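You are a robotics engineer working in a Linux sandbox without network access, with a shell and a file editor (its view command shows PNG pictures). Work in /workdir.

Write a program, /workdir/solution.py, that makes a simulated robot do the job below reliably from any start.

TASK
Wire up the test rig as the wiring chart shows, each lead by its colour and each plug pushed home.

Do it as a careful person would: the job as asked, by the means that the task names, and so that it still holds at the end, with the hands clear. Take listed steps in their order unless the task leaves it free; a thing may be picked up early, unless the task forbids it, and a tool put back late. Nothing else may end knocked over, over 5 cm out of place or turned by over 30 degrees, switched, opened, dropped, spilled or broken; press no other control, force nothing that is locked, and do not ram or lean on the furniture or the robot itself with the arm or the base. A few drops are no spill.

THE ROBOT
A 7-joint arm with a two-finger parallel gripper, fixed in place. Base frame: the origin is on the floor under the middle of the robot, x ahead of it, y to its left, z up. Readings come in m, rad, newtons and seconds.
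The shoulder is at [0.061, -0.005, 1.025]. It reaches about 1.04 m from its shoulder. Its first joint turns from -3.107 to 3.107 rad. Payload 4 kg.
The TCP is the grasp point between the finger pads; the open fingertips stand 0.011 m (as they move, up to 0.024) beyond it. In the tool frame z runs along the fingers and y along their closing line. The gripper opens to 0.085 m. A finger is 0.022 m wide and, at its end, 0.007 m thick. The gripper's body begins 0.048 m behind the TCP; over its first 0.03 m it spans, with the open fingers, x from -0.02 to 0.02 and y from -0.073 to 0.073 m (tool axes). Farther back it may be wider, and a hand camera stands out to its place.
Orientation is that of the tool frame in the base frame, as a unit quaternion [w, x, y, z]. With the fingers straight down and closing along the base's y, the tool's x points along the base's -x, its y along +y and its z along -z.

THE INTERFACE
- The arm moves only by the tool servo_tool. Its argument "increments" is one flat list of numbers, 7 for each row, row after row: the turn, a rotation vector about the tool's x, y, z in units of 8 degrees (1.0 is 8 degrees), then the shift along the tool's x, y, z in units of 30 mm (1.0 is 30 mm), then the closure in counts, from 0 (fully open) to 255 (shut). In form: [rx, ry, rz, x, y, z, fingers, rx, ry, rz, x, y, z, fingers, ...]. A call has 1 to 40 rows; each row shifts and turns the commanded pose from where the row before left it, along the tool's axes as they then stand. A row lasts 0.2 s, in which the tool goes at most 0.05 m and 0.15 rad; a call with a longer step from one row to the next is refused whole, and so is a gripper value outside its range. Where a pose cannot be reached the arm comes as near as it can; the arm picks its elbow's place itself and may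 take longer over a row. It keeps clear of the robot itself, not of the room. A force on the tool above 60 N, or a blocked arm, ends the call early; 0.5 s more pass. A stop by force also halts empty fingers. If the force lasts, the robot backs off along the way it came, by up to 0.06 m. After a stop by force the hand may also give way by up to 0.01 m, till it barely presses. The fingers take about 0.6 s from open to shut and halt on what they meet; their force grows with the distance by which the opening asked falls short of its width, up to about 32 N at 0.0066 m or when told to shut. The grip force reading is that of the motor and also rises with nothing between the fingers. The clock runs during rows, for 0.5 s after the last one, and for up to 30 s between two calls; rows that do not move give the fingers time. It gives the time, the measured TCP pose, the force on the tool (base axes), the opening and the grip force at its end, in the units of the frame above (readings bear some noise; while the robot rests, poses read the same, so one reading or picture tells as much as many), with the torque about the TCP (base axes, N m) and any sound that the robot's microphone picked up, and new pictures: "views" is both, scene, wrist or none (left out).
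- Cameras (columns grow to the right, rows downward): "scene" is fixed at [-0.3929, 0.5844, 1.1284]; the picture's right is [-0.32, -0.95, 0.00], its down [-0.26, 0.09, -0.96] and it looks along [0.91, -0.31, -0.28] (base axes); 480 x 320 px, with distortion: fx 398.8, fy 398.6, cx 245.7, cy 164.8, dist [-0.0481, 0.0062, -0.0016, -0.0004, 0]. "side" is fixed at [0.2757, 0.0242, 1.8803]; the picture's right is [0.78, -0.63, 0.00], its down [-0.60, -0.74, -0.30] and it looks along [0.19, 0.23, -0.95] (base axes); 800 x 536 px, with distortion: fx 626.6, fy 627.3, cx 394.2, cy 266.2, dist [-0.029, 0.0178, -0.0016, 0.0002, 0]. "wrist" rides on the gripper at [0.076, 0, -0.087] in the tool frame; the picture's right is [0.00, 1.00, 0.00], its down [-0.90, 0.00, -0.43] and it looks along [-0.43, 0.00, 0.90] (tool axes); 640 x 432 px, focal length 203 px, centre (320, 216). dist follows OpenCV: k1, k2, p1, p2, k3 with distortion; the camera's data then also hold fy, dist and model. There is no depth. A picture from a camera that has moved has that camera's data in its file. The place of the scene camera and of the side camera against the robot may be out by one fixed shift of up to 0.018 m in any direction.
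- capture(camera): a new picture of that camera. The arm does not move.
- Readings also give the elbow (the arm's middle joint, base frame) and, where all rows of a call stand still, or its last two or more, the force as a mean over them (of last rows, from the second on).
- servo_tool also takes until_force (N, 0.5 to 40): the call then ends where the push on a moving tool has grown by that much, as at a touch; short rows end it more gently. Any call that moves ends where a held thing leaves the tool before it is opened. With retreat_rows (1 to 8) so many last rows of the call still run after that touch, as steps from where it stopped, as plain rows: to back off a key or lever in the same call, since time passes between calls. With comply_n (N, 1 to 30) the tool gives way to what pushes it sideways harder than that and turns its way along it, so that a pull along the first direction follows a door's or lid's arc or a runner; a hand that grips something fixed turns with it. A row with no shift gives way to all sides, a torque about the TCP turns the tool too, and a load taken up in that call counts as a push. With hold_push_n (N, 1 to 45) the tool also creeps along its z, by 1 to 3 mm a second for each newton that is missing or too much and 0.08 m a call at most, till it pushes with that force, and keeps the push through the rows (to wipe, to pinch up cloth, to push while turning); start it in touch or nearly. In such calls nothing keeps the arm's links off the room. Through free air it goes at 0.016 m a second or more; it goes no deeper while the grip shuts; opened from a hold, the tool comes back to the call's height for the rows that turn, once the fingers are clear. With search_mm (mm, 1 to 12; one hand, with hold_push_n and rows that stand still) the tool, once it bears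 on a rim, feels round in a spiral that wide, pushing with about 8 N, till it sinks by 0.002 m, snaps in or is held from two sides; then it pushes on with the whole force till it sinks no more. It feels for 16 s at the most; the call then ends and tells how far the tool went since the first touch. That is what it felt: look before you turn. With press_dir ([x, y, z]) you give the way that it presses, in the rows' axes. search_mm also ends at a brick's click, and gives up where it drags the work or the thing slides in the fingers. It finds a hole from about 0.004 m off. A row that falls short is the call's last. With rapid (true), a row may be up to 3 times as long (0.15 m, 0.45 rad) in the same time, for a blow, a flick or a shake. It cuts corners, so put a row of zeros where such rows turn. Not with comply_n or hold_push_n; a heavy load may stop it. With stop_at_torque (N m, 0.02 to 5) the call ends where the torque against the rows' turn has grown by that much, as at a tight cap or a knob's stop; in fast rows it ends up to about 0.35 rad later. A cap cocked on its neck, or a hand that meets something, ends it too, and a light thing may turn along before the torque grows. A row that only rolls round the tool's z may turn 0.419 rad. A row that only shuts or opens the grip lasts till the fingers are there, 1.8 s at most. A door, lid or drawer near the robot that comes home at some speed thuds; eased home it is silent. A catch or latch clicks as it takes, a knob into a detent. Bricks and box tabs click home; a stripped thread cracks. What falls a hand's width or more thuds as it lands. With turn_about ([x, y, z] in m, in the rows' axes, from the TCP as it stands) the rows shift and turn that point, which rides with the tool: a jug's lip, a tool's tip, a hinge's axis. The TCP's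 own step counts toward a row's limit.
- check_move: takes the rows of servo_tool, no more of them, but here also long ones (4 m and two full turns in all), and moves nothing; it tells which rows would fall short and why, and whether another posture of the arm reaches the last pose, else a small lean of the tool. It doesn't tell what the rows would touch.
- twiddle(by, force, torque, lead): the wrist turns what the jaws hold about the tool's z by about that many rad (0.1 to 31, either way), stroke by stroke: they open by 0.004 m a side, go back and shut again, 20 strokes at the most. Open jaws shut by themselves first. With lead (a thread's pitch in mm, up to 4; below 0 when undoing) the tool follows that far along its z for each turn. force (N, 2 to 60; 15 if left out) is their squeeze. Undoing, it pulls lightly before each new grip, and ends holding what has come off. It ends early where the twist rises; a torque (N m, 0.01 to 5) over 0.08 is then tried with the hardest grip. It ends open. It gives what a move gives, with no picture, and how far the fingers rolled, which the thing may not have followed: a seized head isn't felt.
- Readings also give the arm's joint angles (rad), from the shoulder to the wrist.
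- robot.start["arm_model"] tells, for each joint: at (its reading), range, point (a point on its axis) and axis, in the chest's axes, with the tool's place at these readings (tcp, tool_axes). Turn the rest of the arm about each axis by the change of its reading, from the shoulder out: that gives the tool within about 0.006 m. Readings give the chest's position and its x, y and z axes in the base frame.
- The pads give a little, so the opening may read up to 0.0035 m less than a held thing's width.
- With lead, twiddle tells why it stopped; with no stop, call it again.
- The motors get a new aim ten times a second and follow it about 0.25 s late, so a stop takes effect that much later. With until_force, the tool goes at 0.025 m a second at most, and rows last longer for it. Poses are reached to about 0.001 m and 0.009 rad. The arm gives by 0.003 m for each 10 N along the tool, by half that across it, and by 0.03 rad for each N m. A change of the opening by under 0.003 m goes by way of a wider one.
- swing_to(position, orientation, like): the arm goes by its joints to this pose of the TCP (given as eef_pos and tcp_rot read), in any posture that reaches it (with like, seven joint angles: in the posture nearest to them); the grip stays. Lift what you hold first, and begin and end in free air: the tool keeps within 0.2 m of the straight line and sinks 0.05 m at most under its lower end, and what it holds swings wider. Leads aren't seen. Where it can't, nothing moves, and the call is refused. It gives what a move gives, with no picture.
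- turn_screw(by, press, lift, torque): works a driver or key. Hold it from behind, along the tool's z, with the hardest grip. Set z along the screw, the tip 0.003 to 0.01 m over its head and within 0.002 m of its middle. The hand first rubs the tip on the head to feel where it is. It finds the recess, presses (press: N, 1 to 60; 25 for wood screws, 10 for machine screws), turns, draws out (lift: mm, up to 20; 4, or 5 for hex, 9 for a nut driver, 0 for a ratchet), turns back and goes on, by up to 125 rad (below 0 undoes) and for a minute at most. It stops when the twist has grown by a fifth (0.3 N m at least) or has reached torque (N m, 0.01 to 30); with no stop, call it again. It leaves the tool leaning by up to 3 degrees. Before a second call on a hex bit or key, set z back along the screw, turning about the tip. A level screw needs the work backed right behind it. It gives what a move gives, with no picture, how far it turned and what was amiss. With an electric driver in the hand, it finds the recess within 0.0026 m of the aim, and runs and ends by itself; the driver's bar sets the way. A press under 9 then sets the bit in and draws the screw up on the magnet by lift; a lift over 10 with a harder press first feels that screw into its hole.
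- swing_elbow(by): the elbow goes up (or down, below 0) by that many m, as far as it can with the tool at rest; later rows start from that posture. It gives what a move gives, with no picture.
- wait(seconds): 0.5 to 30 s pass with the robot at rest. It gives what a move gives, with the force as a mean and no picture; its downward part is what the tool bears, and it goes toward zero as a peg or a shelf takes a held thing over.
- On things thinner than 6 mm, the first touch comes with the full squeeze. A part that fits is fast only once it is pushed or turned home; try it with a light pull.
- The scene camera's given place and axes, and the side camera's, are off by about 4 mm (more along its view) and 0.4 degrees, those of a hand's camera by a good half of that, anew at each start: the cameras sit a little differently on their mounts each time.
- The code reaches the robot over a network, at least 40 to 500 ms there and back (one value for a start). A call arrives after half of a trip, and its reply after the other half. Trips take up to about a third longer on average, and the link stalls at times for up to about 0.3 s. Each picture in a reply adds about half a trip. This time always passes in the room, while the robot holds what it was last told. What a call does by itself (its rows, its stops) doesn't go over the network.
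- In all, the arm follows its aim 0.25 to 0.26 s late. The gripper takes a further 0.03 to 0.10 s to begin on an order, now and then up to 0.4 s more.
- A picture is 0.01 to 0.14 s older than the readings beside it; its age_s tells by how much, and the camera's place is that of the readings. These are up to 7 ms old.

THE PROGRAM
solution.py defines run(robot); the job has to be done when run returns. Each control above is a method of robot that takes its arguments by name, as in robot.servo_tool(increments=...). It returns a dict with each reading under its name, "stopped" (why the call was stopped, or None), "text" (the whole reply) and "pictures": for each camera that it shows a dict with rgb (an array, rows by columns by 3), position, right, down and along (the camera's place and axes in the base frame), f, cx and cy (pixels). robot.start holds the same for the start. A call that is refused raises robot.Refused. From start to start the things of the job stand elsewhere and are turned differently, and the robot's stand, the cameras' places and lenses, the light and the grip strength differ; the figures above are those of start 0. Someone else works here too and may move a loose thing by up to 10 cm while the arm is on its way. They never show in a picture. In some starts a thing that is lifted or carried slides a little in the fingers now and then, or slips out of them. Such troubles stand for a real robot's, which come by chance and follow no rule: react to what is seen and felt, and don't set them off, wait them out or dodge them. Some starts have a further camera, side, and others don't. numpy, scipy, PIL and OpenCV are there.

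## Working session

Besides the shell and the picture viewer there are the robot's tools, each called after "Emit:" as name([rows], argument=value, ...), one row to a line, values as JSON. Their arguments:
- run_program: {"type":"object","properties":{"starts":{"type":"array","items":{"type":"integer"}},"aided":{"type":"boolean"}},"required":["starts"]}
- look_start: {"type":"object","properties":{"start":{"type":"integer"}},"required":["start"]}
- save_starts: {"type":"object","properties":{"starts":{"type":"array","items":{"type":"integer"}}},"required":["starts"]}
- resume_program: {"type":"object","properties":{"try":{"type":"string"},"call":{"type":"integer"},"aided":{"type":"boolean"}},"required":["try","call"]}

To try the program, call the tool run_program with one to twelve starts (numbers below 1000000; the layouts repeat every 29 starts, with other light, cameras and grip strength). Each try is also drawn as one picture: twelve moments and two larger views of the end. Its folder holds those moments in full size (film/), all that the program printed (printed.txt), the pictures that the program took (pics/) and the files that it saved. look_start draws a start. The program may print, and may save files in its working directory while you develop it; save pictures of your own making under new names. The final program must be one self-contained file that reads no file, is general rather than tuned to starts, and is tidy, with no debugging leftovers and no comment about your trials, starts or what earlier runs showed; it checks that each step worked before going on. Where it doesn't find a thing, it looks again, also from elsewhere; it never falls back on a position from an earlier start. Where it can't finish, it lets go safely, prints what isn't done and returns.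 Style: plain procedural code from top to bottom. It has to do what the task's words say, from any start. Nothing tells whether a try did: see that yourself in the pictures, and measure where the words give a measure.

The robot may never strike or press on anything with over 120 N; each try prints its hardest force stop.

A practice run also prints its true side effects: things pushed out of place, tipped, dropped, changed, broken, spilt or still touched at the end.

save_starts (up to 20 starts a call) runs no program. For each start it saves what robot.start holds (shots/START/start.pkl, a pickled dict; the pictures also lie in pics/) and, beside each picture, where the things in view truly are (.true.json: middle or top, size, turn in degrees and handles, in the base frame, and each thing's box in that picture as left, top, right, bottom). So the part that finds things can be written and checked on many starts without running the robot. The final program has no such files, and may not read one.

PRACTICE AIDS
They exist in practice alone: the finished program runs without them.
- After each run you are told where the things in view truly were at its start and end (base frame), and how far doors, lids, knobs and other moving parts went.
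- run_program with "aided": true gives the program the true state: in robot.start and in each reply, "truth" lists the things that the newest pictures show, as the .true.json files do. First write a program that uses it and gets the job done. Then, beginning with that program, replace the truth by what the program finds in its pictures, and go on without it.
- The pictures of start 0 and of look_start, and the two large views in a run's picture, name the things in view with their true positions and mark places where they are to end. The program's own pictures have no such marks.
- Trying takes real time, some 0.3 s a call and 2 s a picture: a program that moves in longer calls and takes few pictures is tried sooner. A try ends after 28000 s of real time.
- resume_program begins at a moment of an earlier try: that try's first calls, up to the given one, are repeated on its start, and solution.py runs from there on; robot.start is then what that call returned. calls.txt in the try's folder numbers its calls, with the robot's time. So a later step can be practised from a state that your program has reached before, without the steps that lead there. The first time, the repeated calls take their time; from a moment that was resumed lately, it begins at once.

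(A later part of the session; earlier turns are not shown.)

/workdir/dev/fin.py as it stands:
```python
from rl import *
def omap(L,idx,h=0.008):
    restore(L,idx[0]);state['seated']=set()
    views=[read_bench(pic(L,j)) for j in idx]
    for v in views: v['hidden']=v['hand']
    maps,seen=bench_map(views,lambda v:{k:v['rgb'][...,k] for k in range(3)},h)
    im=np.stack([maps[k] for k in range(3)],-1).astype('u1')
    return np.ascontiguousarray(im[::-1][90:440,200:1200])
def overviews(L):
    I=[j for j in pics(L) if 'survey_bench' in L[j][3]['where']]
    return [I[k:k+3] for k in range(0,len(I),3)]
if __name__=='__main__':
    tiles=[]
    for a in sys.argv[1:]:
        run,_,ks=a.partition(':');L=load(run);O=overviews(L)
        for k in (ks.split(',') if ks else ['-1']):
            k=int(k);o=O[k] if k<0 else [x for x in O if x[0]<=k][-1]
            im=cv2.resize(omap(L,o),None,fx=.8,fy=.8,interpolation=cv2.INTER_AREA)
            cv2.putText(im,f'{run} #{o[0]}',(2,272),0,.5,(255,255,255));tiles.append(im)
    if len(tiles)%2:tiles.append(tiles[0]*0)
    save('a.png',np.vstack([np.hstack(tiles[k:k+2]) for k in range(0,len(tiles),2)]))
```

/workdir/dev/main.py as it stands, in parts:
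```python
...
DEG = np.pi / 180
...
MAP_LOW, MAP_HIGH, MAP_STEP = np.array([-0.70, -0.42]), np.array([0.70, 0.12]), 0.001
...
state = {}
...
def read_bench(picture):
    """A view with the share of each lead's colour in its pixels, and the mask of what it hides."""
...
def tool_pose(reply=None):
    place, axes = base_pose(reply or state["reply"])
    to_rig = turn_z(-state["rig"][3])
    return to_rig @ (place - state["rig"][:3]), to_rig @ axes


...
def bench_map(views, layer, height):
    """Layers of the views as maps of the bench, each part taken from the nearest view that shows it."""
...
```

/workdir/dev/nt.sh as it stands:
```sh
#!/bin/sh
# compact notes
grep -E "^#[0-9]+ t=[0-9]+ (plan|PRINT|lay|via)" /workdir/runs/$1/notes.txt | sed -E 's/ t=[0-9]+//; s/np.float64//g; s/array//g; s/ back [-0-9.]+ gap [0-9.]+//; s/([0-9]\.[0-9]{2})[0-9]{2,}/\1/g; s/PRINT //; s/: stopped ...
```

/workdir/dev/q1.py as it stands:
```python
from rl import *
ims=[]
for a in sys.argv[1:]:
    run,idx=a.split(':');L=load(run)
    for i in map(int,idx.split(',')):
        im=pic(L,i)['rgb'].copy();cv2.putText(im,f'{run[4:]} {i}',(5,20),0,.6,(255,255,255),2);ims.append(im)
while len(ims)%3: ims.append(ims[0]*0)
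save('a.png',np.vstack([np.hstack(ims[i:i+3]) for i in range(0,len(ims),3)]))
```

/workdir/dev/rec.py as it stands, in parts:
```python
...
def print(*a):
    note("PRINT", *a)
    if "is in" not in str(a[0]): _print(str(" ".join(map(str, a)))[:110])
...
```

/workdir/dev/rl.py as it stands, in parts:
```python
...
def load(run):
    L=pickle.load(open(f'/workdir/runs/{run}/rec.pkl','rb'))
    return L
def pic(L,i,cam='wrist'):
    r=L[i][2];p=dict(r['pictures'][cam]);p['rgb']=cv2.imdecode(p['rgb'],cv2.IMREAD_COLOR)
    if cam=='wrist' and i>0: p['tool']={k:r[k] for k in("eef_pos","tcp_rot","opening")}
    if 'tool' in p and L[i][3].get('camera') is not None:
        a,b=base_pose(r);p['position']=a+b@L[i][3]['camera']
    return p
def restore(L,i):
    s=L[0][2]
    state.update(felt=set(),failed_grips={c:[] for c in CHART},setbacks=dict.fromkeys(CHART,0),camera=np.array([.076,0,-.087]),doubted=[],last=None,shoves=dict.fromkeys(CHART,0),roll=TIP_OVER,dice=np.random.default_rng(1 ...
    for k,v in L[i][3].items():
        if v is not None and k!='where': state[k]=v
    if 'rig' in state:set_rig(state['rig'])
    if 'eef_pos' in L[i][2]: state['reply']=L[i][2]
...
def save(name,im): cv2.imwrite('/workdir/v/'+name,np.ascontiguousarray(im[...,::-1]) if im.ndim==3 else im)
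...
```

```bash
cd /workdir; cp dev/main.py dev/main_v4.py; sh dev/nt.sh 016_start247 90; echo; sh dev/nt.sh 016_start249 50; echo; sh dev/nt.sh 016_start235 40
```

```text
#24 plan orange 4 [-0.04 -0.038 0.007] yaw -90 tow 0.0 roll 17 lift 1.5 cost 13.76 STAGE
#28 lay at (([ 0. , -0.22 , 0.007]), (-0.47), 0.0) cost 4.66 3
#45 trouble with the orange lead: the plug is no longer there
#57 plan purple 11 [ 0.427 -0.079 0.007] yaw -98 tow 0.0 tilt 24 lift 1.5 cost 0.0 DIRECT
#86 plan purple 10 [ 0.12 -0.044 0.007] yaw 50 tow 0.0 tilt 24 lift 5.5 cost 4.33 DIRECT
#115 plan yellow 8 [ 0.295 -0.207 0.007] yaw -102 tow 0.0 tilt 24 lift 1.5 cost 0.60 DIRECT
#144 plan yellow 6 [-0.003 -0.156 0.002] yaw 84 tow 0.037 tilt 13 lift 1.5 cost 12.69 STAGE
#149 lay at (([ 0.06 , -0.1 , 0.002]), 0.0, 0.0) cost 1.40 1
#168 plan yellow 6 [ 0.004 -0.089 0.007] yaw 40 tow 0.0 tilt 24 lift 1.5 cost 0.46 DIRECT
#198 plan blue 7 [ 0.026 -0.191 0.007] yaw 76 tow 0.0 tilt 24 lift 1.5 cost 0.0 DIRECT
#228 plan blue 9 [ 0.271 -0.242 0.007] yaw -122 tow 0.0 tilt 24 lift 5.5 cost 4.67 DIRECT
#258 plan orange 4 [-0. -0.221 0.007] yaw -117 tow 0.0 tilt 18 lift 5.5 cost 5.36 DIRECT
#287 plan orange 2 [-0.239 -0.093 0.002] yaw 52 tow 0.037 flip 180 tilt 13 lift 1.5 cost 12.96 STAGE
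#292 lay at (([-0.2 , -0.16 , 0.002]), 0.0, 0.0) cost 1.351 1
#310 trouble with the orange lead: the plug is no longer there
#328 plan orange 2 [-0.192 -0.166 0.002] yaw 52 tow 0.037 tilt 18 lift 1.5 cost 13.10 STAGE
#332 lay at (([-0.1 , -0.22 , 0.002]), 0.0, 0.0) cost 1.90 1
#346 trouble with the orange lead: the plug is no longer there
#365 plan orange 2 [-0.151 -0.197 0.012] yaw 61 tow 0.0 tilt 36 swivel 46 lift 1.5 cost 15.30 STAGE
#371 lay at (([-0.18 , -0.16 , 0.007]), (-0.01), 0.0) cost 1.27 6
#388 plan orange 2 [-0.126 -0.202 0.002] yaw 60 tow 0.055 flip 180 tilt 13 lift 1.5 cost 13.41 STAGE
#393 lay at (([-0.04 , -0.175, 0.002]), 0.0, 0.0) cost 2.40 1
#405 trouble with the orange lead: the plug is no longer there
#417 plan orange 2 [-0.062 -0.218 0.002] yaw 95 tow 0.037 tilt 13 lift 1.5 cost 12.89 STAGE
#421 lay at (([-0.2 , -0.13 , 0.002]), 0.0, 0.0) cost 1.24 1
#438 plan orange 2 [-0.192 -0.149 0.002] yaw 44 tow 0.037 flip 180 tilt 13 lift 1.5 cost 12.81 STAGE
#442 lay at (([-0.12 , -0.1 , 0.002]), 0.0, 0.0) cost 2.26 1
#453 trouble with the orange lead: the plug is no longer there
#469 trouble with the orange lead: the plug is no longer there
#488 plan black 5 [-0.133 -0.175 0.006] yaw -58 tow 0.0 tilt 24 lift 1.5 cost 0.8 DIRECT
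#512 plan red 0 [-0.264 -0.201 0.007] yaw 86 tow 0.0 tilt 24 lift 1.5 cost 1.97 SHOVE for black
#516 lay at (([-0.3 , -0.25 , 0.007]), (-0.04), 0.0) cost 2.56 3
#527 plan black 3 [-0.083 -0.189 0.002] yaw 139 tow 0.127 flip 180 tilt 13 lift 1.5 cost 16.29 STAGE
#533 lay at (([ 0. , -0.13 , 0.002]), 0.0, 0.0) cost 11.58 1
#552 plan black 3 [-0.066 -0.233 0.006] yaw 131 tow 0.0 tilt 24 lift 1.5 cost 0.30 DIRECT
#574 plan red 0 [-0.317 -0.244 0.007] yaw 100 tow 0.0 tilt 24 lift 1.5 cost 0.0 DIRECT
#598 plan red 1 [-0.139 -0.232 0.007] yaw -117 tow 0.0 tilt 24 lift 5.5 cost 3.97 DIRECT
#623 plan orange 2 [-0.089 -0.112 0.007] yaw 79 tow 0.0 tilt 18 lift 5.5 cost 4.52 DIRECT
#627 trouble with the orange lead: the fingers did not close on the lead alone
#642 plan orange 2 [-0.077 -0.111 0.014] yaw 79 tow 0.0 tilt 24 lift 1.5 cost 5.44 DIRECT
#669 the orange plug did not go in; taking a new grip
#669 lay at (([-0.2 , -0.16 , 0.007]), 0.0, 0.0) cost 7.71 123
#681 plan orange 2 [-0.202 -0.161 0.013] yaw 70 tow 0.0 tilt 24 lift 1.5 cost 3.68 DIRECT
#712 the plug in CAMERA USB has come out
#719 the plug in CONTROLLER USB has come out
#724 plan black 5 [-0.085 -0.117 0.006] yaw -133 tow 0.0 tilt 24 lift 1.5 cost 0.23 SHOVE for black
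#728 lay at (([ 0.16 , -0.205, 0.006]), (0.23), 0.0) cost 11.996 3
#740 plan black 5 [ 0.133 -0.183 0.006] yaw -130 tow 0.0 tilt 24 lift 1.5 cost 0.007 SHOVE for black
#744 lay at (([ 0.16 , -0.235, 0.006]), (0.00), 0.0) cost 7.03 3
#756 plan black 5 [ 0.13 -0.22 0.006] yaw -121 tow 0.0 tilt 24 lift 1.5 cost 0.17 SHOVE for black
#760 lay at (([ 0.14 , -0.235, 0.006]), (0.12), 0.0) cost 11.13 3
#773 plan black 5 [ 0.131 -0.229 0.006] yaw -123 tow 0.0 tilt 24 lift 1.5 cost 0.03 SHOVE for black
#777 lay at (([ 0.14 , -0.25 , 0.006]), (0.11), 0.0) cost 11.18 3
#789 plan black 5 [ 0.123 -0.239 0.006] yaw -128 tow 0.0 tilt 24 lift 1.5 cost 0.23 SHOVE for black
#793 lay at (([ 0.14 , -0.235, 0.006]), (0.23), 0.0) cost 10.88 3
#805 plan black 3 [-0.043 -0.12 0.002] yaw 98 tow 0.091 flip 180 tilt 13 lift 1.5 cost 15.047 STAGE
#809 lay at (([-0.1 , -0.28 , 0.002]), (0.10), 0.0) cost 3.88 3
#821 plan black 3 [-0.161 -0.218 0.006] yaw 5 tow 0.0 tilt 13 lift 1.5 cost 0.808 DIRECT
#843 plan black 5 [ 0.068 -0.217 0.006] yaw -136 tow 0.0 tilt 30 lift 1.5 cost 0.44 DIRECT
#924 All twelve plugs are home.

#19 plan purple 11 [ 0.371 -0.112 0.007] yaw -90 tow 0.0 tilt 24 lift 1.5 cost 0.0 DIRECT
#43 plan purple 10 [ 0.104 -0.124 0.007] yaw 81 tow 0.0 tilt 24 lift 1.5 cost 0.0 DIRECT
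#67 plan yellow 8 [ 0.322 -0.175 0.007] yaw -92 tow 0.0 tilt 18 lift 5.5 cost 4.10 SHOVE for yellow
#72 lay at (([ 0.34 , -0.22 , 0.007]), (-0.12), 0.0) cost 2.71 3
#84 plan yellow 6 [ 0.027 -0.168 0.007] yaw 79 tow 0.0 tilt 24 lift 1.5 cost 0.0 DIRECT
#109 plan yellow 8 [ 0.254 -0.208 0.007] yaw -111 tow 0.0 tilt 24 lift 1.5 cost 0.0 DIRECT
#140 plan blue 7 [-0.052 -0.269 0.007] yaw 88 tow 0.0 tilt 24 lift 1.5 cost 0.0 DIRECT
#163 plan blue 9 [ 0.251 -0.263 0.007] yaw -130 tow 0.0 tilt 24 lift 1.5 cost 0.0 DIRECT
#187 plan orange 4 [-0.019 -0.107 0.007] yaw -92 tow 0.0 tilt 24 lift 1.5 cost 0.0 SHOVE for red
#191 lay at (([ 0.1 , -0.25 , 0.007]), (-0.31), 0.0) cost 4.39 2
#203 plan red 0 [-0.362 -0.063 0.007] yaw 91 tow 0.0 tilt 24 swivel -10 lift 1.5 cost 1.63 DIRECT
#229 plan red 1 [-0.096 -0.08 0.007] yaw -68 tow 0.0 tilt 24 lift 1.5 cost 0.0 DIRECT
#252 trouble with the orange lead: the plug is no longer there
#264 trouble with the orange lead: the plug is no longer there
#283 trouble with the orange lead: the plug is no longer there
#299 plan black 5 [-0.128 -0.259 0.006] yaw -111 tow 0.0 tilt 24 lift 1.5 cost 0.0 SHOVE for black
#303 lay at (([-0.12 , -0.28 , 0.006]), (-0.05), 0.0) cost 4.22 3
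#316 plan black 3 [-0.411 -0.151 0.006] yaw 68 tow 0.0 tilt 24 lift 1.5 cost 0.0 DIRECT
#350 trouble with the black lead: the plug is no longer there
#367 trouble with the black lead: what lies there is not the plug
#386 trouble with the black lead: the plug is no longer there
#406 trouble with the black lead: the plug is no longer there
#425 plan black 5 [-0.083 -0.267 0.002] yaw -164 tow 0.037 flip 180 lift 1.5 cost 14.45 STAGE
#430 lay at (([-0.14 , -0.205, 0.002]), 0.0, 0.0) cost 2.155 1
#442 plan orange 2 [-0.195 -0.13 0.007] yaw 70 tow 0.0 tilt 18 lift 5.5 cost 5.47 SHOVE for black
#445 trouble with the orange lead: the fingers bear on something
#458 plan black 5 [-0.099 -0.274 0.006] yaw -119 tow 0.0 tilt 24 lift 1.5 cost 0.62 DIRECT
#483 plan orange 2 [-0.196 -0.13 0.007] yaw 70 tow 0.0 tilt 24 lift 1.5 cost 3.40 DIRECT
#505 plan orange 4 [-0.007 -0.22 0.007] yaw -113 tow 0.0 tilt 24 lift 1.5 cost 2.55 DIRECT
#535 All twelve plugs are home.

#19 plan red 1 [-0.013 -0.192 0.007] yaw -98 tow 0.0 tilt 24 lift 1.5 cost 1.28 SHOVE for orange
#23 lay at (([ 0. , -0.235, 0.007]), (-0.12), 0.0) cost 3.00 1
#36 plan orange 4 [-0.105 -0.105 0.007] yaw -105 tow 0.0 tilt 24 lift 5.5 cost 4.57 DIRECT
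#59 plan orange 2 [-0.296 -0.082 0.007] yaw 70 tow 0.0 tilt 24 lift 1.5 cost 0.0 DIRECT
#81 plan red 0 [-0.307 -0.151 0.007] yaw 77 tow 0.0 tilt 24 lift 1.5 cost 0.0 DIRECT
#105 plan red 1 [-0.124 -0.209 0.007] yaw -109 tow 0.0 tilt 24 lift 5.5 cost 4.92 DIRECT
#128 plan yellow 8 [ 0.385 -0.147 0.007] yaw -82 tow 0.0 tilt 24 lift 1.5 cost 0.0 SHOVE for purple
#133 lay at (([ 0.42 , -0.19 , 0.007]), (-0.12), 0.0) cost 2.38 3
#146 plan purple 11 [ 0.333 -0.045 0.007] yaw -78 tow 0.0 tilt 30 swivel 20 lift 1.5 cost 2.95 DIRECT
#169 plan purple 10 [ 0.102 -0.126 0.007] yaw 83 tow 0.0 tilt 24 lift 1.5 cost 0.0 DIRECT
#193 plan yellow 6 [ 0.101 -0.187 0.007] yaw 88 tow 0.0 tilt 24 lift 5.5 cost 2.85 SHOVE for yellow
#198 lay at (([ 0.04 , -0.235, 0.007]), (0.15), 0.0) cost 3.41 3
#210 plan yellow 8 [ 0.355 -0.195 0.007] yaw -84 tow 0.0 tilt 24 lift 1.5 cost 0.0 DIRECT
#234 plan yellow 6 [-0.018 -0.256 0.007] yaw 120 tow 0.0 flip 180 tilt 13 swivel -46 lift 1.5 cost 13.39 STAGE
#238 trouble with the yellow lead: the fingers did not close on the lead alone
#254 plan yellow 6 [-0.022 -0.254 0.007] yaw 119 tow 0.0 tilt 36 swivel -10 lift 1.5 cost 5.85 DIRECT
#256 trouble with the yellow lead: the fingers came down on something
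#270 plan yellow 6 [-0.022 -0.253 0.007] yaw 119 tow 0.0 tilt 36 swivel -20 lift 1.5 cost 6.87 DIRECT
#276 trouble with the yellow lead: the arm does not reach its place
#290 plan yellow 6 [-0.022 -0.254 0.01 ] yaw 119 tow 0.0 tilt 36 swivel -20 lift 1.5 cost 10.10 DIRECT
#314 plan black 5 [-0.148 -0.222 0.006] yaw -93 tow 0.0 tilt 24 lift 1.5 cost 0.0 SHOVE for black
#318 lay at (([-0.04 , -0.235, 0.006]), (-0.01), 0.0) cost 4.06 1
#331 plan black 5 [-0.04 -0.236 0.006] yaw -93 tow 0.0 tilt 24 lift 1.5 cost 0.0 DIRECT
#355 plan black 3 [-0.226 -0.207 0.006] yaw 115 tow 0.0 tilt 24 lift 1.5 cost 0.0 DIRECT
#380 plan blue 9 [ 0.323 -0.266 0.007] yaw -88 tow 0.0 tilt 24 lift 1.5 cost 0.43 DIRECT
#403 plan blue 7 [ 0.043 -0.25 0.007] yaw 124 tow 0.0 tilt 13 lift 5.5 cost 3.53 DIRECT
#434 All twelve plugs are home.
```

```bash
cd /workdir/dev; python3 q1.py 016_start247:45,310,346,405,453,469 016_start249:252,264,283,350,367,386; python3 - <<'E'
from rl import *
L=load('016_start247')
for i in range(36,48): print(i,L[i][0],L[i][3]['where'][-4:],list(L[i][2].get('pictures',{})))
E
```

```text
36 servo_tool ['look_from', 'approach', 'move', 'servo'] ['wrist']
37 servo_tool ['look_from', 'approach', 'move', 'servo'] ['wrist']
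38 servo_tool ['look_from', 'approach', 'move', 'servo'] ['wrist']
39 servo_tool ['look_from', 'approach', 'move', 'servo'] ['wrist']
40 servo_tool ['look_from', 'approach', 'move', 'servo'] ['wrist']
41 servo_tool ['look_from', 'approach', 'move', 'servo'] ['wrist']
42 servo_tool ['look_from', 'approach', 'move', 'servo'] ['wrist']
43 servo_tool ['look_from', 'approach', 'move', 'servo'] ['wrist']
44 servo_tool ['look_from', 'approach', 'move', 'servo'] ['wrist']
45 servo_tool ['look_from', 'approach', 'move', 'servo'] ['wrist']
46 servo_tool ['wire_up', 'let_go', 'move', 'servo'] []
47 servo_tool ['look_from', 'approach', 'move', 'servo'] ['wrist']
```

View /workdir/v/a.png

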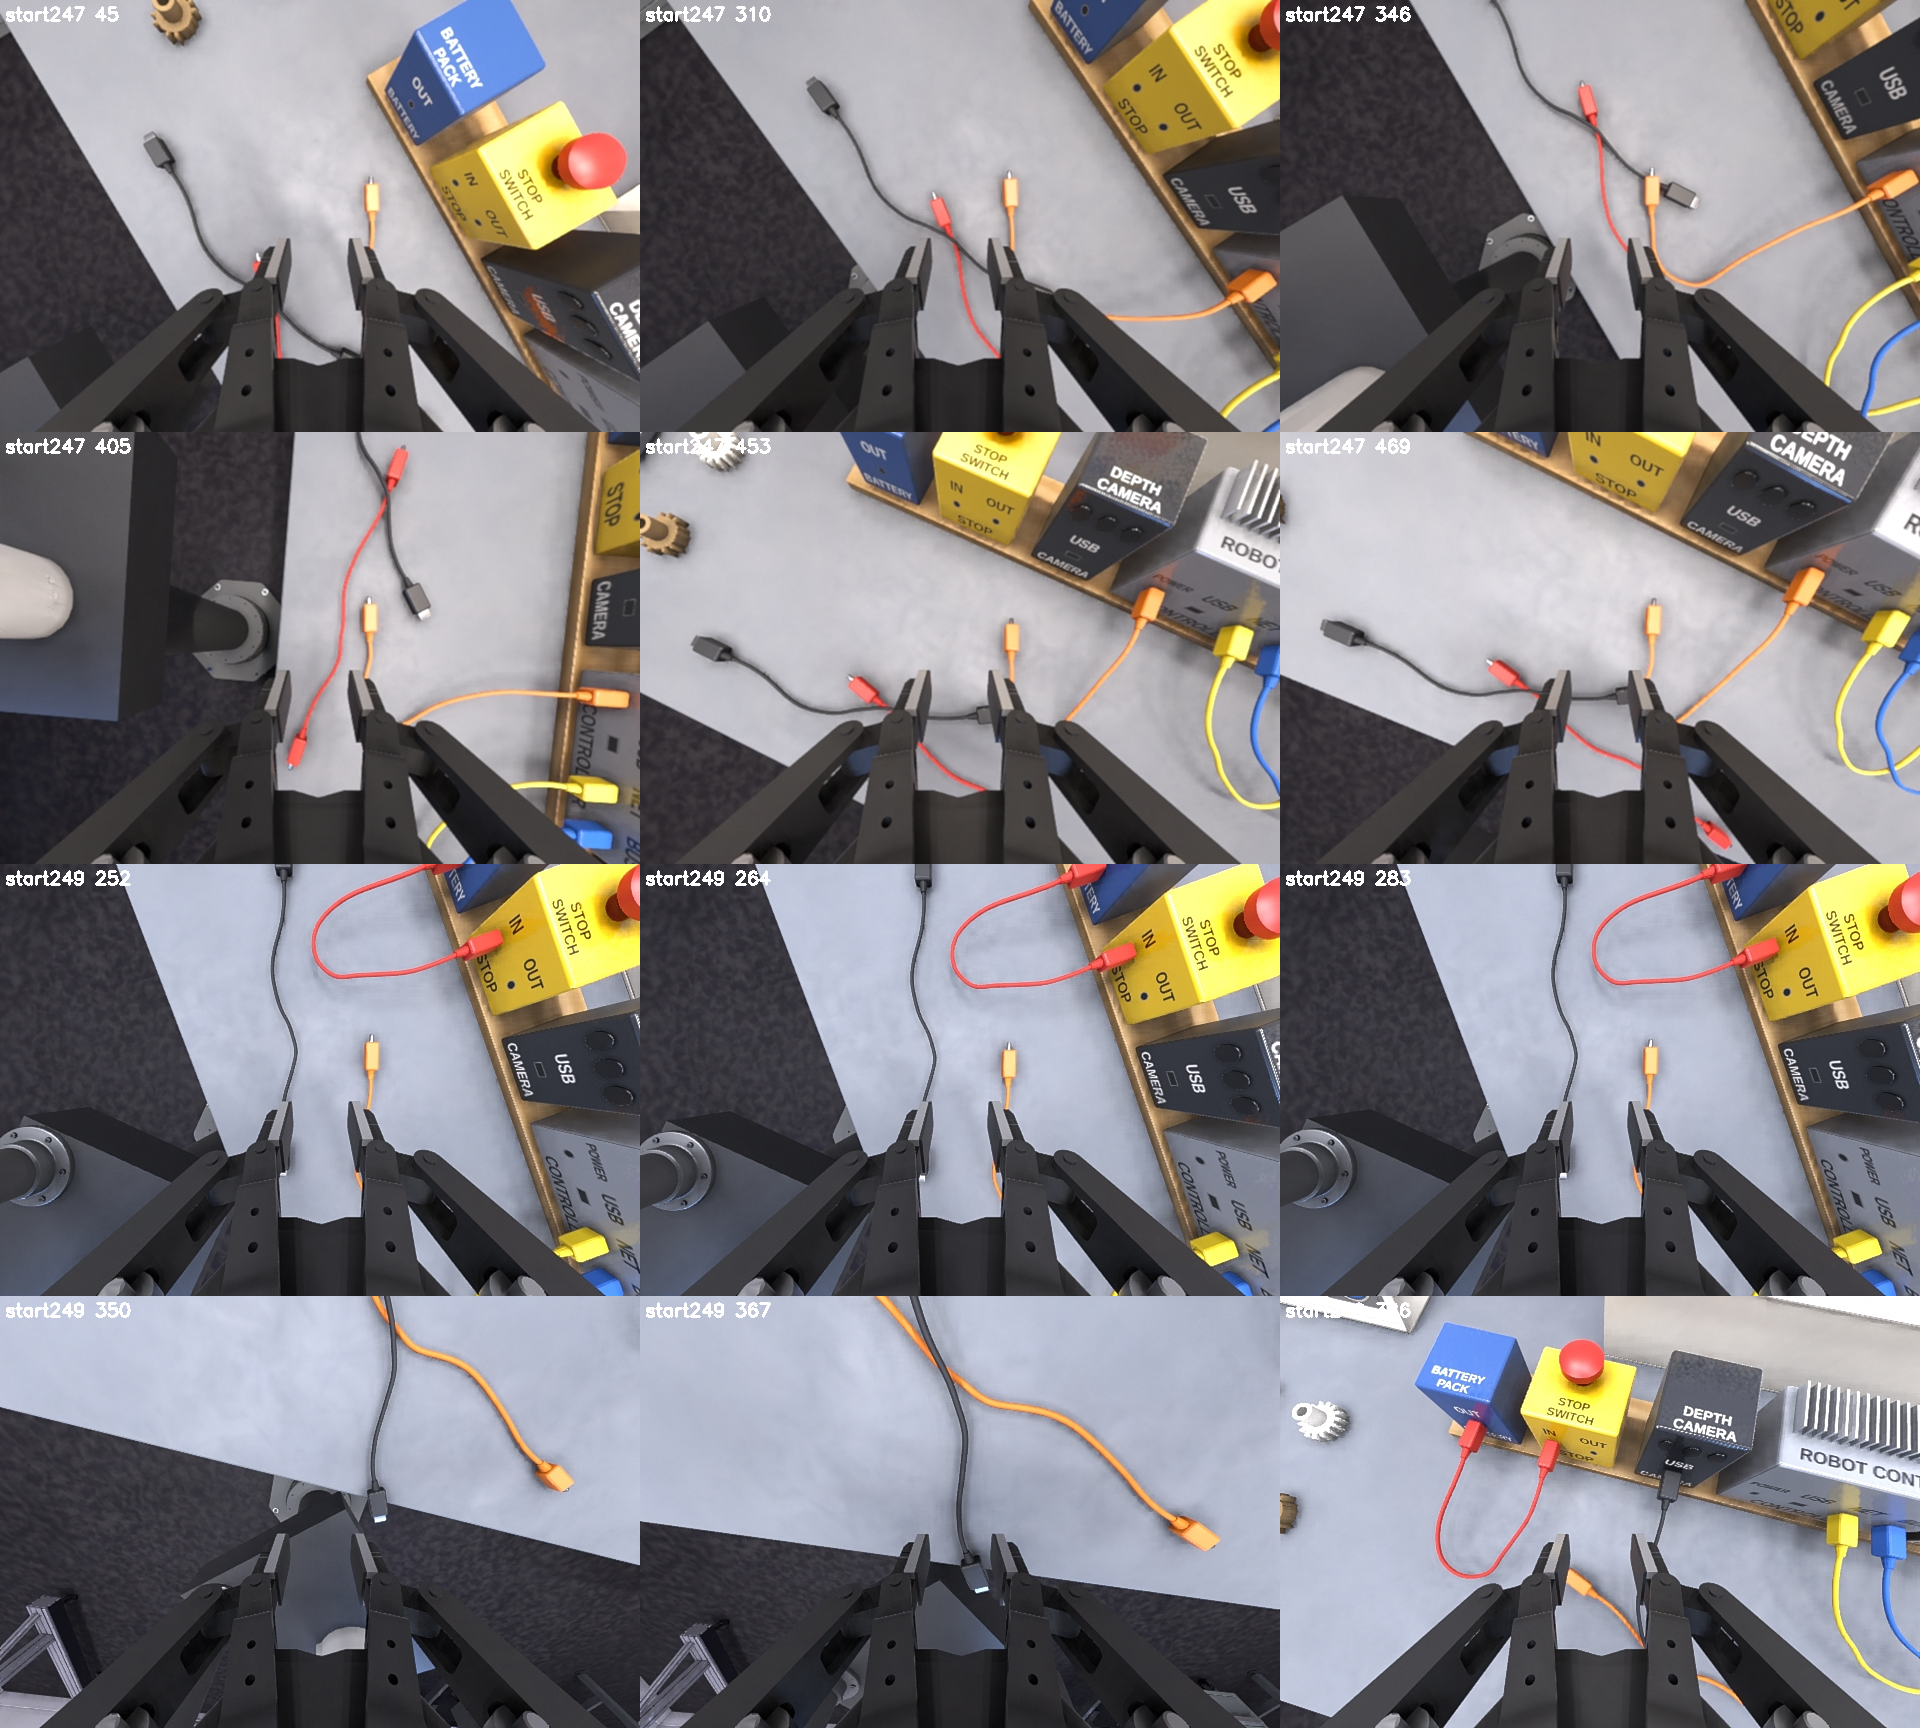

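```bash
cd /workdir/dev; python3 - <<'E'
from rl import *
T=[]
for run,I in (('016_start247',(45,310,346,405,453,469)),('016_start249',(252,264,283))):
    L=load(run)
    for i in I:
        restore(L,i);v=read_bench(pic(L,i));rgb=v['rgb']
        sl=(slice(165,225),slice(345,400));c=rgb[sl].astype(float)
        m=cv2.erode(((c[...,0]-c[...,2])>60).astype('u1'),np.ones((5,5)))>0
        col=np.median(c[m],0);n=col/state['grey'];hue=np.arctan2(3**.5*(n[1]-n[2]),2*n[0]-n[1]-n[2])/DEG
        print(run,i,col,state['grey'],'hue',hue.round(1),'sat',((n.max()-n.min())/(n.max()+.05)).round(2),'share',v['share']['orange'][sl][m].mean().round(2),v['share']['yellow'][sl][m].mean().round(2))
        T.append(cv2.resize(np.vstack([rgb[sl],np.repeat(v['share']['orange'][sl][...,None]*255,3,2).astype('u1')]),None,fx=3,fy=3,interpolation=0))
save('a.png',np.hstack(T))
E
```

```text
016_start247 45 [255. 251. 186.] [202. 199. 205.] hue 59.9 sat 0.27 share 0.2 0.31
016_start247 310 [255. 234. 174.] [188. 185. 190.] hue 48.6 sat 0.31 share 0.3 0.32
016_start247 346 [255. 221. 155.] [189. 186. 191.] hue 43.0 sat 0.38 share 0.37 0.23
016_start247 405 [255. 242. 179.] [198. 194. 200.] hue 54.6 sat 0.29 share 0.27 0.32
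016_start247 453 [255. 217. 141.] [196. 193. 199.] hue 43.1 sat 0.44 share 0.43 0.23
016_start247 469 [255. 235. 158.] [208. 205. 211.] hue 51.0 sat 0.37 share 0.24 0.44
016_start249 252 [255. 228. 155.] [186. 191. 210.] hue 44.2 sat 0.45 share 0.25 0.45
016_start249 264 [255. 230. 157.] [189. 194. 212.] hue 44.9 sat 0.43 share 0.19 0.56
016_start249 283 [255. 228. 154.] [186. 191. 210.] hue 44.4 sat 0.45 share 0.28 0.38
```

View /workdir/v/a.png

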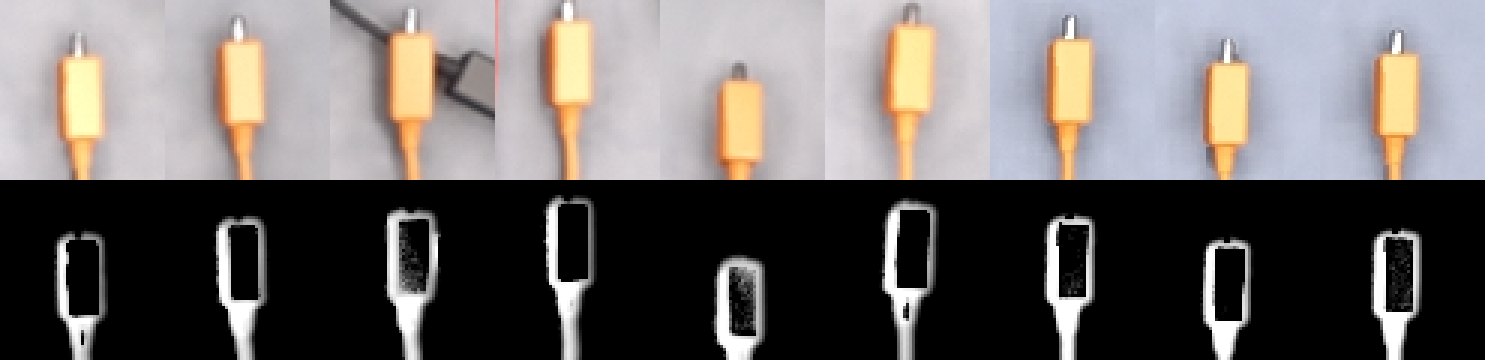

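```bash
cd /workdir; awk -F'[# ]' '$2>=820' runs/016_start247/notes.txt | cut -c1-190 | grep -v "seat [0-9]* True \[[- 0-9.]*\] 0.0[0-2]" | head -50; echo; awk -F'[# ]' '$2>=230 && $2<=300' runs/016_start235/notes.txt | grep -v " seat " | cut -c1-200; cd dev; python3 - <<'E'
from rl import *
L=load('016_start235')
restore(L,234);print(state['shoulder'])
for i in list(range(233,240))+list(range(253,258))+list(range(269,278)):
    restore(L,i);r=L[i][2];print(i,L[i][3]['where'][-3:],tool_pose()[0],np.round(r['joint angles'],2),r['stopped'], [l for l in r['text'].split('\n') if 'short' in l or 'reach' in l])
E
```

```text
#821 t=2200 measure black [-0.161 -0.218  0.006] 0.0751 free [-1.086 -0.68  -6.643  3.933  3.745 -0.269] 0.0476 raised False
#821 t=2200 plan black 3 [-0.161 -0.218  0.006] yaw 5 tow 0.0 tilt 13 back 0.0 gap 7.0 lift 1.5 cost 0.808 DIRECT
#825 t=2209 grip black opening 0.0182 off [-0.345 -0.033  0.375] force [-0.09  0.01  0.08]
#828 t=2221 held black [ 0.705  0.025 -0.001] 0.0042
#832 t=2230 push stopped in row 5: it sank and bears again, or is held from two sides; the commanded pose is now the measured one [0.0068, -0.0002, 0.0009] heard snap out 0.9672 [ 0.233 -8.7
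#833 t=2232 firm 1.0542 None [-0.7 -1.1 -0.8]
#835 t=2235 pulled 1.0542 [ 0.5 -0.1  0.3]
#836 t=2237 home 1.0542 [ 0.2 -1.6  0.8]
#836 t=2237 PRINT the black plug is in CAMERA USB
#841 t=2248 leads black:1;
#843 t=2258 measure black [ 0.068 -0.217  0.006] 0.1172 free [-0.083 -0.164 -1.282 -5.653  9.643 -0.087] 0.1079 raised False
#843 t=2258 plan black 5 [ 0.068 -0.217  0.006] yaw -136 tow 0.0 tilt 30 back 0.0 gap 7.0 lift 1.5 cost 0.4425 DIRECT
#847 t=2266 grip black opening 0.018 off [ 0.267 -0.074 -0.285] force [-0.31  0.13  0.  ]
#850 t=2279 held black [ 0.29  -0.004  0.   ] 0.0149
#854 t=2286 push stopped in row 5: it sank and bears again, or is held from two sides; the commanded pose is now the measured one [0.0064, 0.0, 0.0011] heard snap out 1.2094 [-0.097 -8.52   
#855 t=2289 firm 1.1466 None [-0.4 -1.6 -1.1]
#857 t=2292 pulled 1.2466 [-0.3  0.6  0.1]
#858 t=2294 home 1.2467 [-0.1 -0.1 -0.6]
#858 t=2294 PRINT the black plug is in CONTROLLER USB
#868 t=2320 approach close
#874 t=2347 push None [0.0, -0.0002, -0.0001] heard None out -0.0775 [-0.338 -7.97   3.33 ]
#875 t=2350 firm -0.1271 None [-0.199 -4.5    1.3  ]
#877 t=2352 pulled -0.1591 [-1.3  0.9  0. ]
#878 t=2353 home -0.1178 [-1.2 -0.3  0.1]
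#888 t=2377 approach close
#895 t=2405 push None [0.0001, -0.0003, -0.0003] heard None out -0.0496 [-0.738 -7.95   3.92 ]
#896 t=2408 firm -0.0079 None [-1.699 -4.101  1.7  ]
#898 t=2411 pulled 0.0921 [-0.6  0.4  0.4]
#899 t=2412 home 0.0886 [-0.4  0.7  0.3]
#902 t=2418 approach close
#907 t=2443 push None [0.0002, -0.0001, 0.0] heard None out 0.4254 [-3.058 -7.901  2.68 ]
#908 t=2446 firm 0.3962 None [-1.999 -3.401  0.3  ]
#910 t=2448 pulled 0.4272 [-3.1    0.199  1.3  ]
#911 t=2450 home 0.4272 [-2.5    0.299 -1.5  ]
#924 t=2482 PRINT All twelve plugs are home.

#232 t=586 leads black:2; yellow:1; blue:2;
#234 t=594 measure yellow [-0.018 -0.256  0.007] 0.0153 free [-0.358  0.107  1.449 -4.384  2.13  -0.09 ] 0.0087 raised False
#234 t=594 plan yellow 6 [-0.018 -0.256  0.007] yaw 120 tow 0.0 flip 180 tilt 13 swivel -46 back 4.0 gap 7.0 lift 1.5 cost 13.3923 STAGE
#238 t=607 grip yellow opening 0.0276 off [ 0.262 -0.167 -0.291] force [ 0.21  0.33 -0.11]
#238 t=607 PRINT trouble with the yellow lead: the fingers did not close on the lead alone
#252 t=646 leads black:2; yellow:1; blue:2;
#254 t=656 measure yellow [-0.022 -0.254  0.007] 0.0105 free [ 0.068  0.012  1.402 -5.175  1.712 -0.057] 0.0049 raised False
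#254 t=656 plan yellow 6 [-0.022 -0.254  0.007] yaw 119 tow 0.0 tilt 36 swivel -10 back 0.0 gap 4.0 lift 1.5 cost 5.8506 DIRECT
#256 t=661 PRINT trouble with the yellow lead: the fingers came down on something
#268 t=692 leads black:2; yellow:1; blue:2;
#270 t=698 measure yellow [-0.022 -0.253  0.007] 0.0021 free [ 0.155 -0.061  2.615 -0.562  4.298  0.133] 0.0021 raised False
#270 t=698 plan yellow 6 [-0.022 -0.253  0.007] yaw 119 tow 0.0 tilt 36 swivel -20 back 0.0 gap 7.0 lift 1.5 cost 6.8762 DIRECT
#276 t=705 PRINT trouble with the yellow lead: the arm does not reach its place
#288 t=744 leads black:2; yellow:1; blue:2;
#290 t=753 measure yellow [-0.022 -0.254  0.007] 0.0173 free [-0.104 -0.005  2.986 -6.243  1.589 -0.223] 0.0014 raised True
#290 t=753 plan yellow 6 [-0.022 -0.254  0.01 ] yaw 119 tow 0.0 tilt 36 swivel -20 back 0.0 gap 4.0 lift 1.5 cost 10.1075 DIRECT
#294 t=760 grip yellow opening 0.0168 off [ 1.088 -1.063  6.441] force [-0.04 -0.83  2.25]
#297 t=774 held yellow [ 0.943  1.478 -0.002] 0.0448
[-0.101 -0.495  0.285]
233 ['approach', 'move', 'servo'] [-0.049 -0.19   0.118] [ 0.21  0.35  0.21  2.2   0.24  0.67 -2.05] None []
234 ['approach', 'move', 'servo'] [-0.024 -0.255  0.058] [ 0.18  0.45  0.29  2.45  0.32  0.31 -2.08] None []
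235 ['approach', 'move', 'servo'] [-0.028 -0.253  0.057] [ 0.2   0.46  0.29  2.45  0.32  0.31 -2.08] None []
236 ['take_hold', 'move', 'servo'] [-0.028 -0.254  0.031] [ 0.21  0.56  0.31  2.47  0.32  0.19 -2.1 ] None []
237 ['take_hold', 'move', 'servo'] [-0.027 -0.254  0.027] [ 0.21  0.57  0.31  2.48  0.32  0.17 -2.1 ] None []
238 ['take_hold', 'set_grip', 'servo'] [-0.027 -0.254  0.027] [ 0.21  0.57  0.32  2.48  0.32  0.17 -2.1 ] None []
239 ['let_go', 'move', 'servo'] [-0.027 -0.254  0.027] [ 0.21  0.57  0.32  2.48  0.32  0.17 -2.1 ] None []
253 ['approach', 'move', 'servo'] [ 0.034 -0.301  0.117] [-0.64  0.43  0.32  2.17 -0.38  0.98  2.98] None []
254 ['approach', 'move', 'servo'] [-0.014 -0.252  0.058] [-0.62  0.58  0.08  2.22 -0.48  0.73  2.86] None []
255 ['approach', 'move', 'servo'] [-0.011 -0.249  0.058] [-0.81  0.74 -0.14  2.01 -0.27  0.96  2.8 ] None []
256 ['take_hold', 'move', 'servo'] [-0.012 -0.25   0.036] [-0.86  0.8  -0.2   2.02 -0.23  0.89  2.76] stopped in row 7: the force on the tool changed by as much as was asked; the commanded pose now lies on the row's line, as far along as the tool got []
257 ['let_go', 'move', 'servo'] [-0.011 -0.25   0.17 ] [-0.89  0.5  -0.24  1.94 -0.23  1.26  2.68] None []
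269 ['approach', 'move', 'servo'] [-0.032 -0.282  0.174] [-1.17  1.82 -2.72  2.29 -2.3  -2.05  3.07] None ['out of reach, approached as far as the arm can: row 12 (row 12: joint 6, 7 at its end (1 is at the shoulder); short by 0.005 m and 0.035 rad)']
270 ['approach', 'move', 'servo'] [-0.033 -0.281  0.174] [-1.16  1.82 -2.72  2.29 -2.29 -2.05  3.06] None ['out of reach, approached as far as the arm can: row 1 (row 1: joint 6, 7 at its end (1 is at the shoulder); short by 0.015 m and 0.087 rad)']
271 ['approach', 'move', 'servo'] [-0.033 -0.281  0.244] [-1.16  1.63 -2.76  2.16 -2.39 -2.01  3.04] None []
272 ['approach', 'move', 'servo'] [-0.031 -0.279  0.233] [-1.13  1.69 -2.78  2.16 -2.38 -2.05  3.06] None ['out of reach, approached as far as the arm can: row 1 (row 1: joint 6, 7 at its end (1 is at the shoulder); short by 0.013 m and 0.052 rad)']
273 ['approach', 'move', 'servo'] [-0.032 -0.279  0.23 ] [-1.12  1.69 -2.78  2.17 -2.38 -2.05  3.06] None ['out of reach, approached as far as the arm can: row 1 (row 1: joint 6, 7 at its end (1 is at the shoulder); short by 0.018 m and 0.052 rad)']
274 ['settle', 'move', 'servo'] [-0.032 -0.279  0.229] [-1.12  1.7  -2.78  2.17 -2.38 -2.05  3.06] None ['out of reach, approached as far as the arm can: row 1 (row 1: joint 6, 7 at its end (1 is at the shoulder); short by 0.034 m and 0.087 rad)']
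275 ['settle', 'move', 'servo'] [-0.034 -0.279  0.227] [-1.12  1.7  -2.77  2.18 -2.38 -2.05  3.06] None ['out of reach, approached as far as the arm can: row 1 (row 1: joint 6, 7 at its end (1 is at the shoulder); short by 0.034 m and 0.087 rad)']
276 ['settle', 'move', 'servo'] [-0.034 -0.279  0.226] [-1.12  1.7  -2.77  2.18 -2.37 -2.05  3.06] None ['out of reach, approached as far as the arm can: row 1 (row 1: joint 6, 7 at its end (1 is at the shoulder); short by 0.033 m and 0.087 rad)']
277 ['let_go', 'move', 'servo'] [-0.033 -0.279  0.236] [-1.12  1.68 -2.78  2.16 -2.38 -2.04  3.06] None []
```

```bash
cd /workdir/dev; python3 - <<'E'
from fin import *
import glob
for run in sorted(glob.glob('/workdir/runs/01[56]_*')):
    run=run.split('/')[-1];L=load(run);o=overviews(L)[-1];restore(L,o[0])
    views=[read_bench(pic(L,j)) for j in o]
    for v in views: v['hidden']=v['hand']
    maps,seen=bench_map(views,lambda v:{'v':v['rgb'].mean(-1)},0.0)
    m=np.where(seen,maps['v'],np.nan);out=[]
    for x0 in (300,650,1000):
        p=np.nanmedian(m[:,x0:x0+100],1)[40:200];g=np.nan_to_num(p[4:]-p[:-4]);out.append(round((np.argmax(g)+42)*.001+MAP_LOW[1],3))
    print(run,out,state['shoulder'])
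E
python3 fin.py 016_start247:14,44,286,487,511,526,551,622,680,723,804,-1
```

```text
015_start204 [np.float64(-0.317), np.float64(-0.317), np.float64(-0.318)] [-0.101 -0.494  0.284]
015_start205 [np.float64(-0.319), np.float64(-0.319), np.float64(-0.319)] [-0.059 -0.612  0.285]
015_start207 [np.float64(-0.318), np.float64(-0.319), np.float64(-0.319)] [-0.109 -0.612  0.285]
015_start208 [np.float64(-0.318), np.float64(-0.319), np.float64(-0.319)] [-0.009 -0.562  0.285]
015_start209 [np.float64(-0.321), np.float64(-0.318), np.float64(-0.316)] [-0.051 -0.495  0.285]
015_start210 [np.float64(-0.319), np.float64(-0.319), np.float64(-0.318)] [-0.059 -0.662  0.285]
015_start211 [np.float64(-0.318), np.float64(-0.317), np.float64(-0.318)] [-0.159 -0.563  0.285]
015_start213 [np.float64(-0.318), np.float64(-0.318), np.float64(-0.318)] [-0.009 -0.612  0.284]
015_start214 [np.float64(-0.318), np.float64(-0.319), np.float64(-0.317)] [-0.109 -0.612  0.284]
015_start215 [np.float64(-0.319), np.float64(-0.319), np.float64(-0.319)] [-0.109 -0.612  0.285]
015_start216 [np.float64(-0.319), np.float64(-0.318), np.float64(-0.318)] [-0.151 -0.495  0.285]
015_start226 [np.float64(-0.318), np.float64(-0.318), np.float64(-0.318)] [-0.158 -0.562  0.285]
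016_start232 [np.float64(-0.319), np.float64(-0.319), np.float64(-0.318)] [-0.159 -0.612  0.284]
016_start235 [np.float64(-0.318), np.float64(-0.318), np.float64(-0.318)] [-0.101 -0.495  0.285]
016_start241 [np.float64(-0.318), np.float64(-0.318), np.float64(-0.319)] [-0.059 -0.562  0.285]
016_start246 [np.float64(-0.319), np.float64(-0.319), np.float64(-0.318)] [-0.059 -0.562  0.285]
016_start247 [np.float64(-0.319), np.float64(-0.319), np.float64(-0.319)] [-0.101 -0.595  0.285]
016_start248 [np.float64(-0.317), np.float64(-0.318), np.float64(-0.318)] [-0.109 -0.562  0.285]
016_start249 [np.float64(-0.319), np.float64(-0.319), np.float64(-0.319)] [-0.009 -0.562  0.285]
016_start250 [np.float64(-0.318), np.float64(-0.318), np.float64(-0.318)] [-0.051 -0.495  0.284]
016_start251 [np.float64(-0.318), np.float64(-0.318), np.float64(-0.319)] [-0.251 -0.495  0.285]
016_start252 [np.float64(-0.318), np.float64(-0.317), np.float64(-0.316)] [-0.158 -0.612  0.284]
016_start253 [np.float64(-0.318), np.float64(-0.319), np.float64(-0.318)] [-0.058 -0.562  0.284]
016_start254 [np.float64(-0.318), np.float64(-0.318), np.float64(-0.318)] [-0.209 -0.562  0.284]<stdin>:10: RuntimeWarning: All-NaN slice encountered
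```

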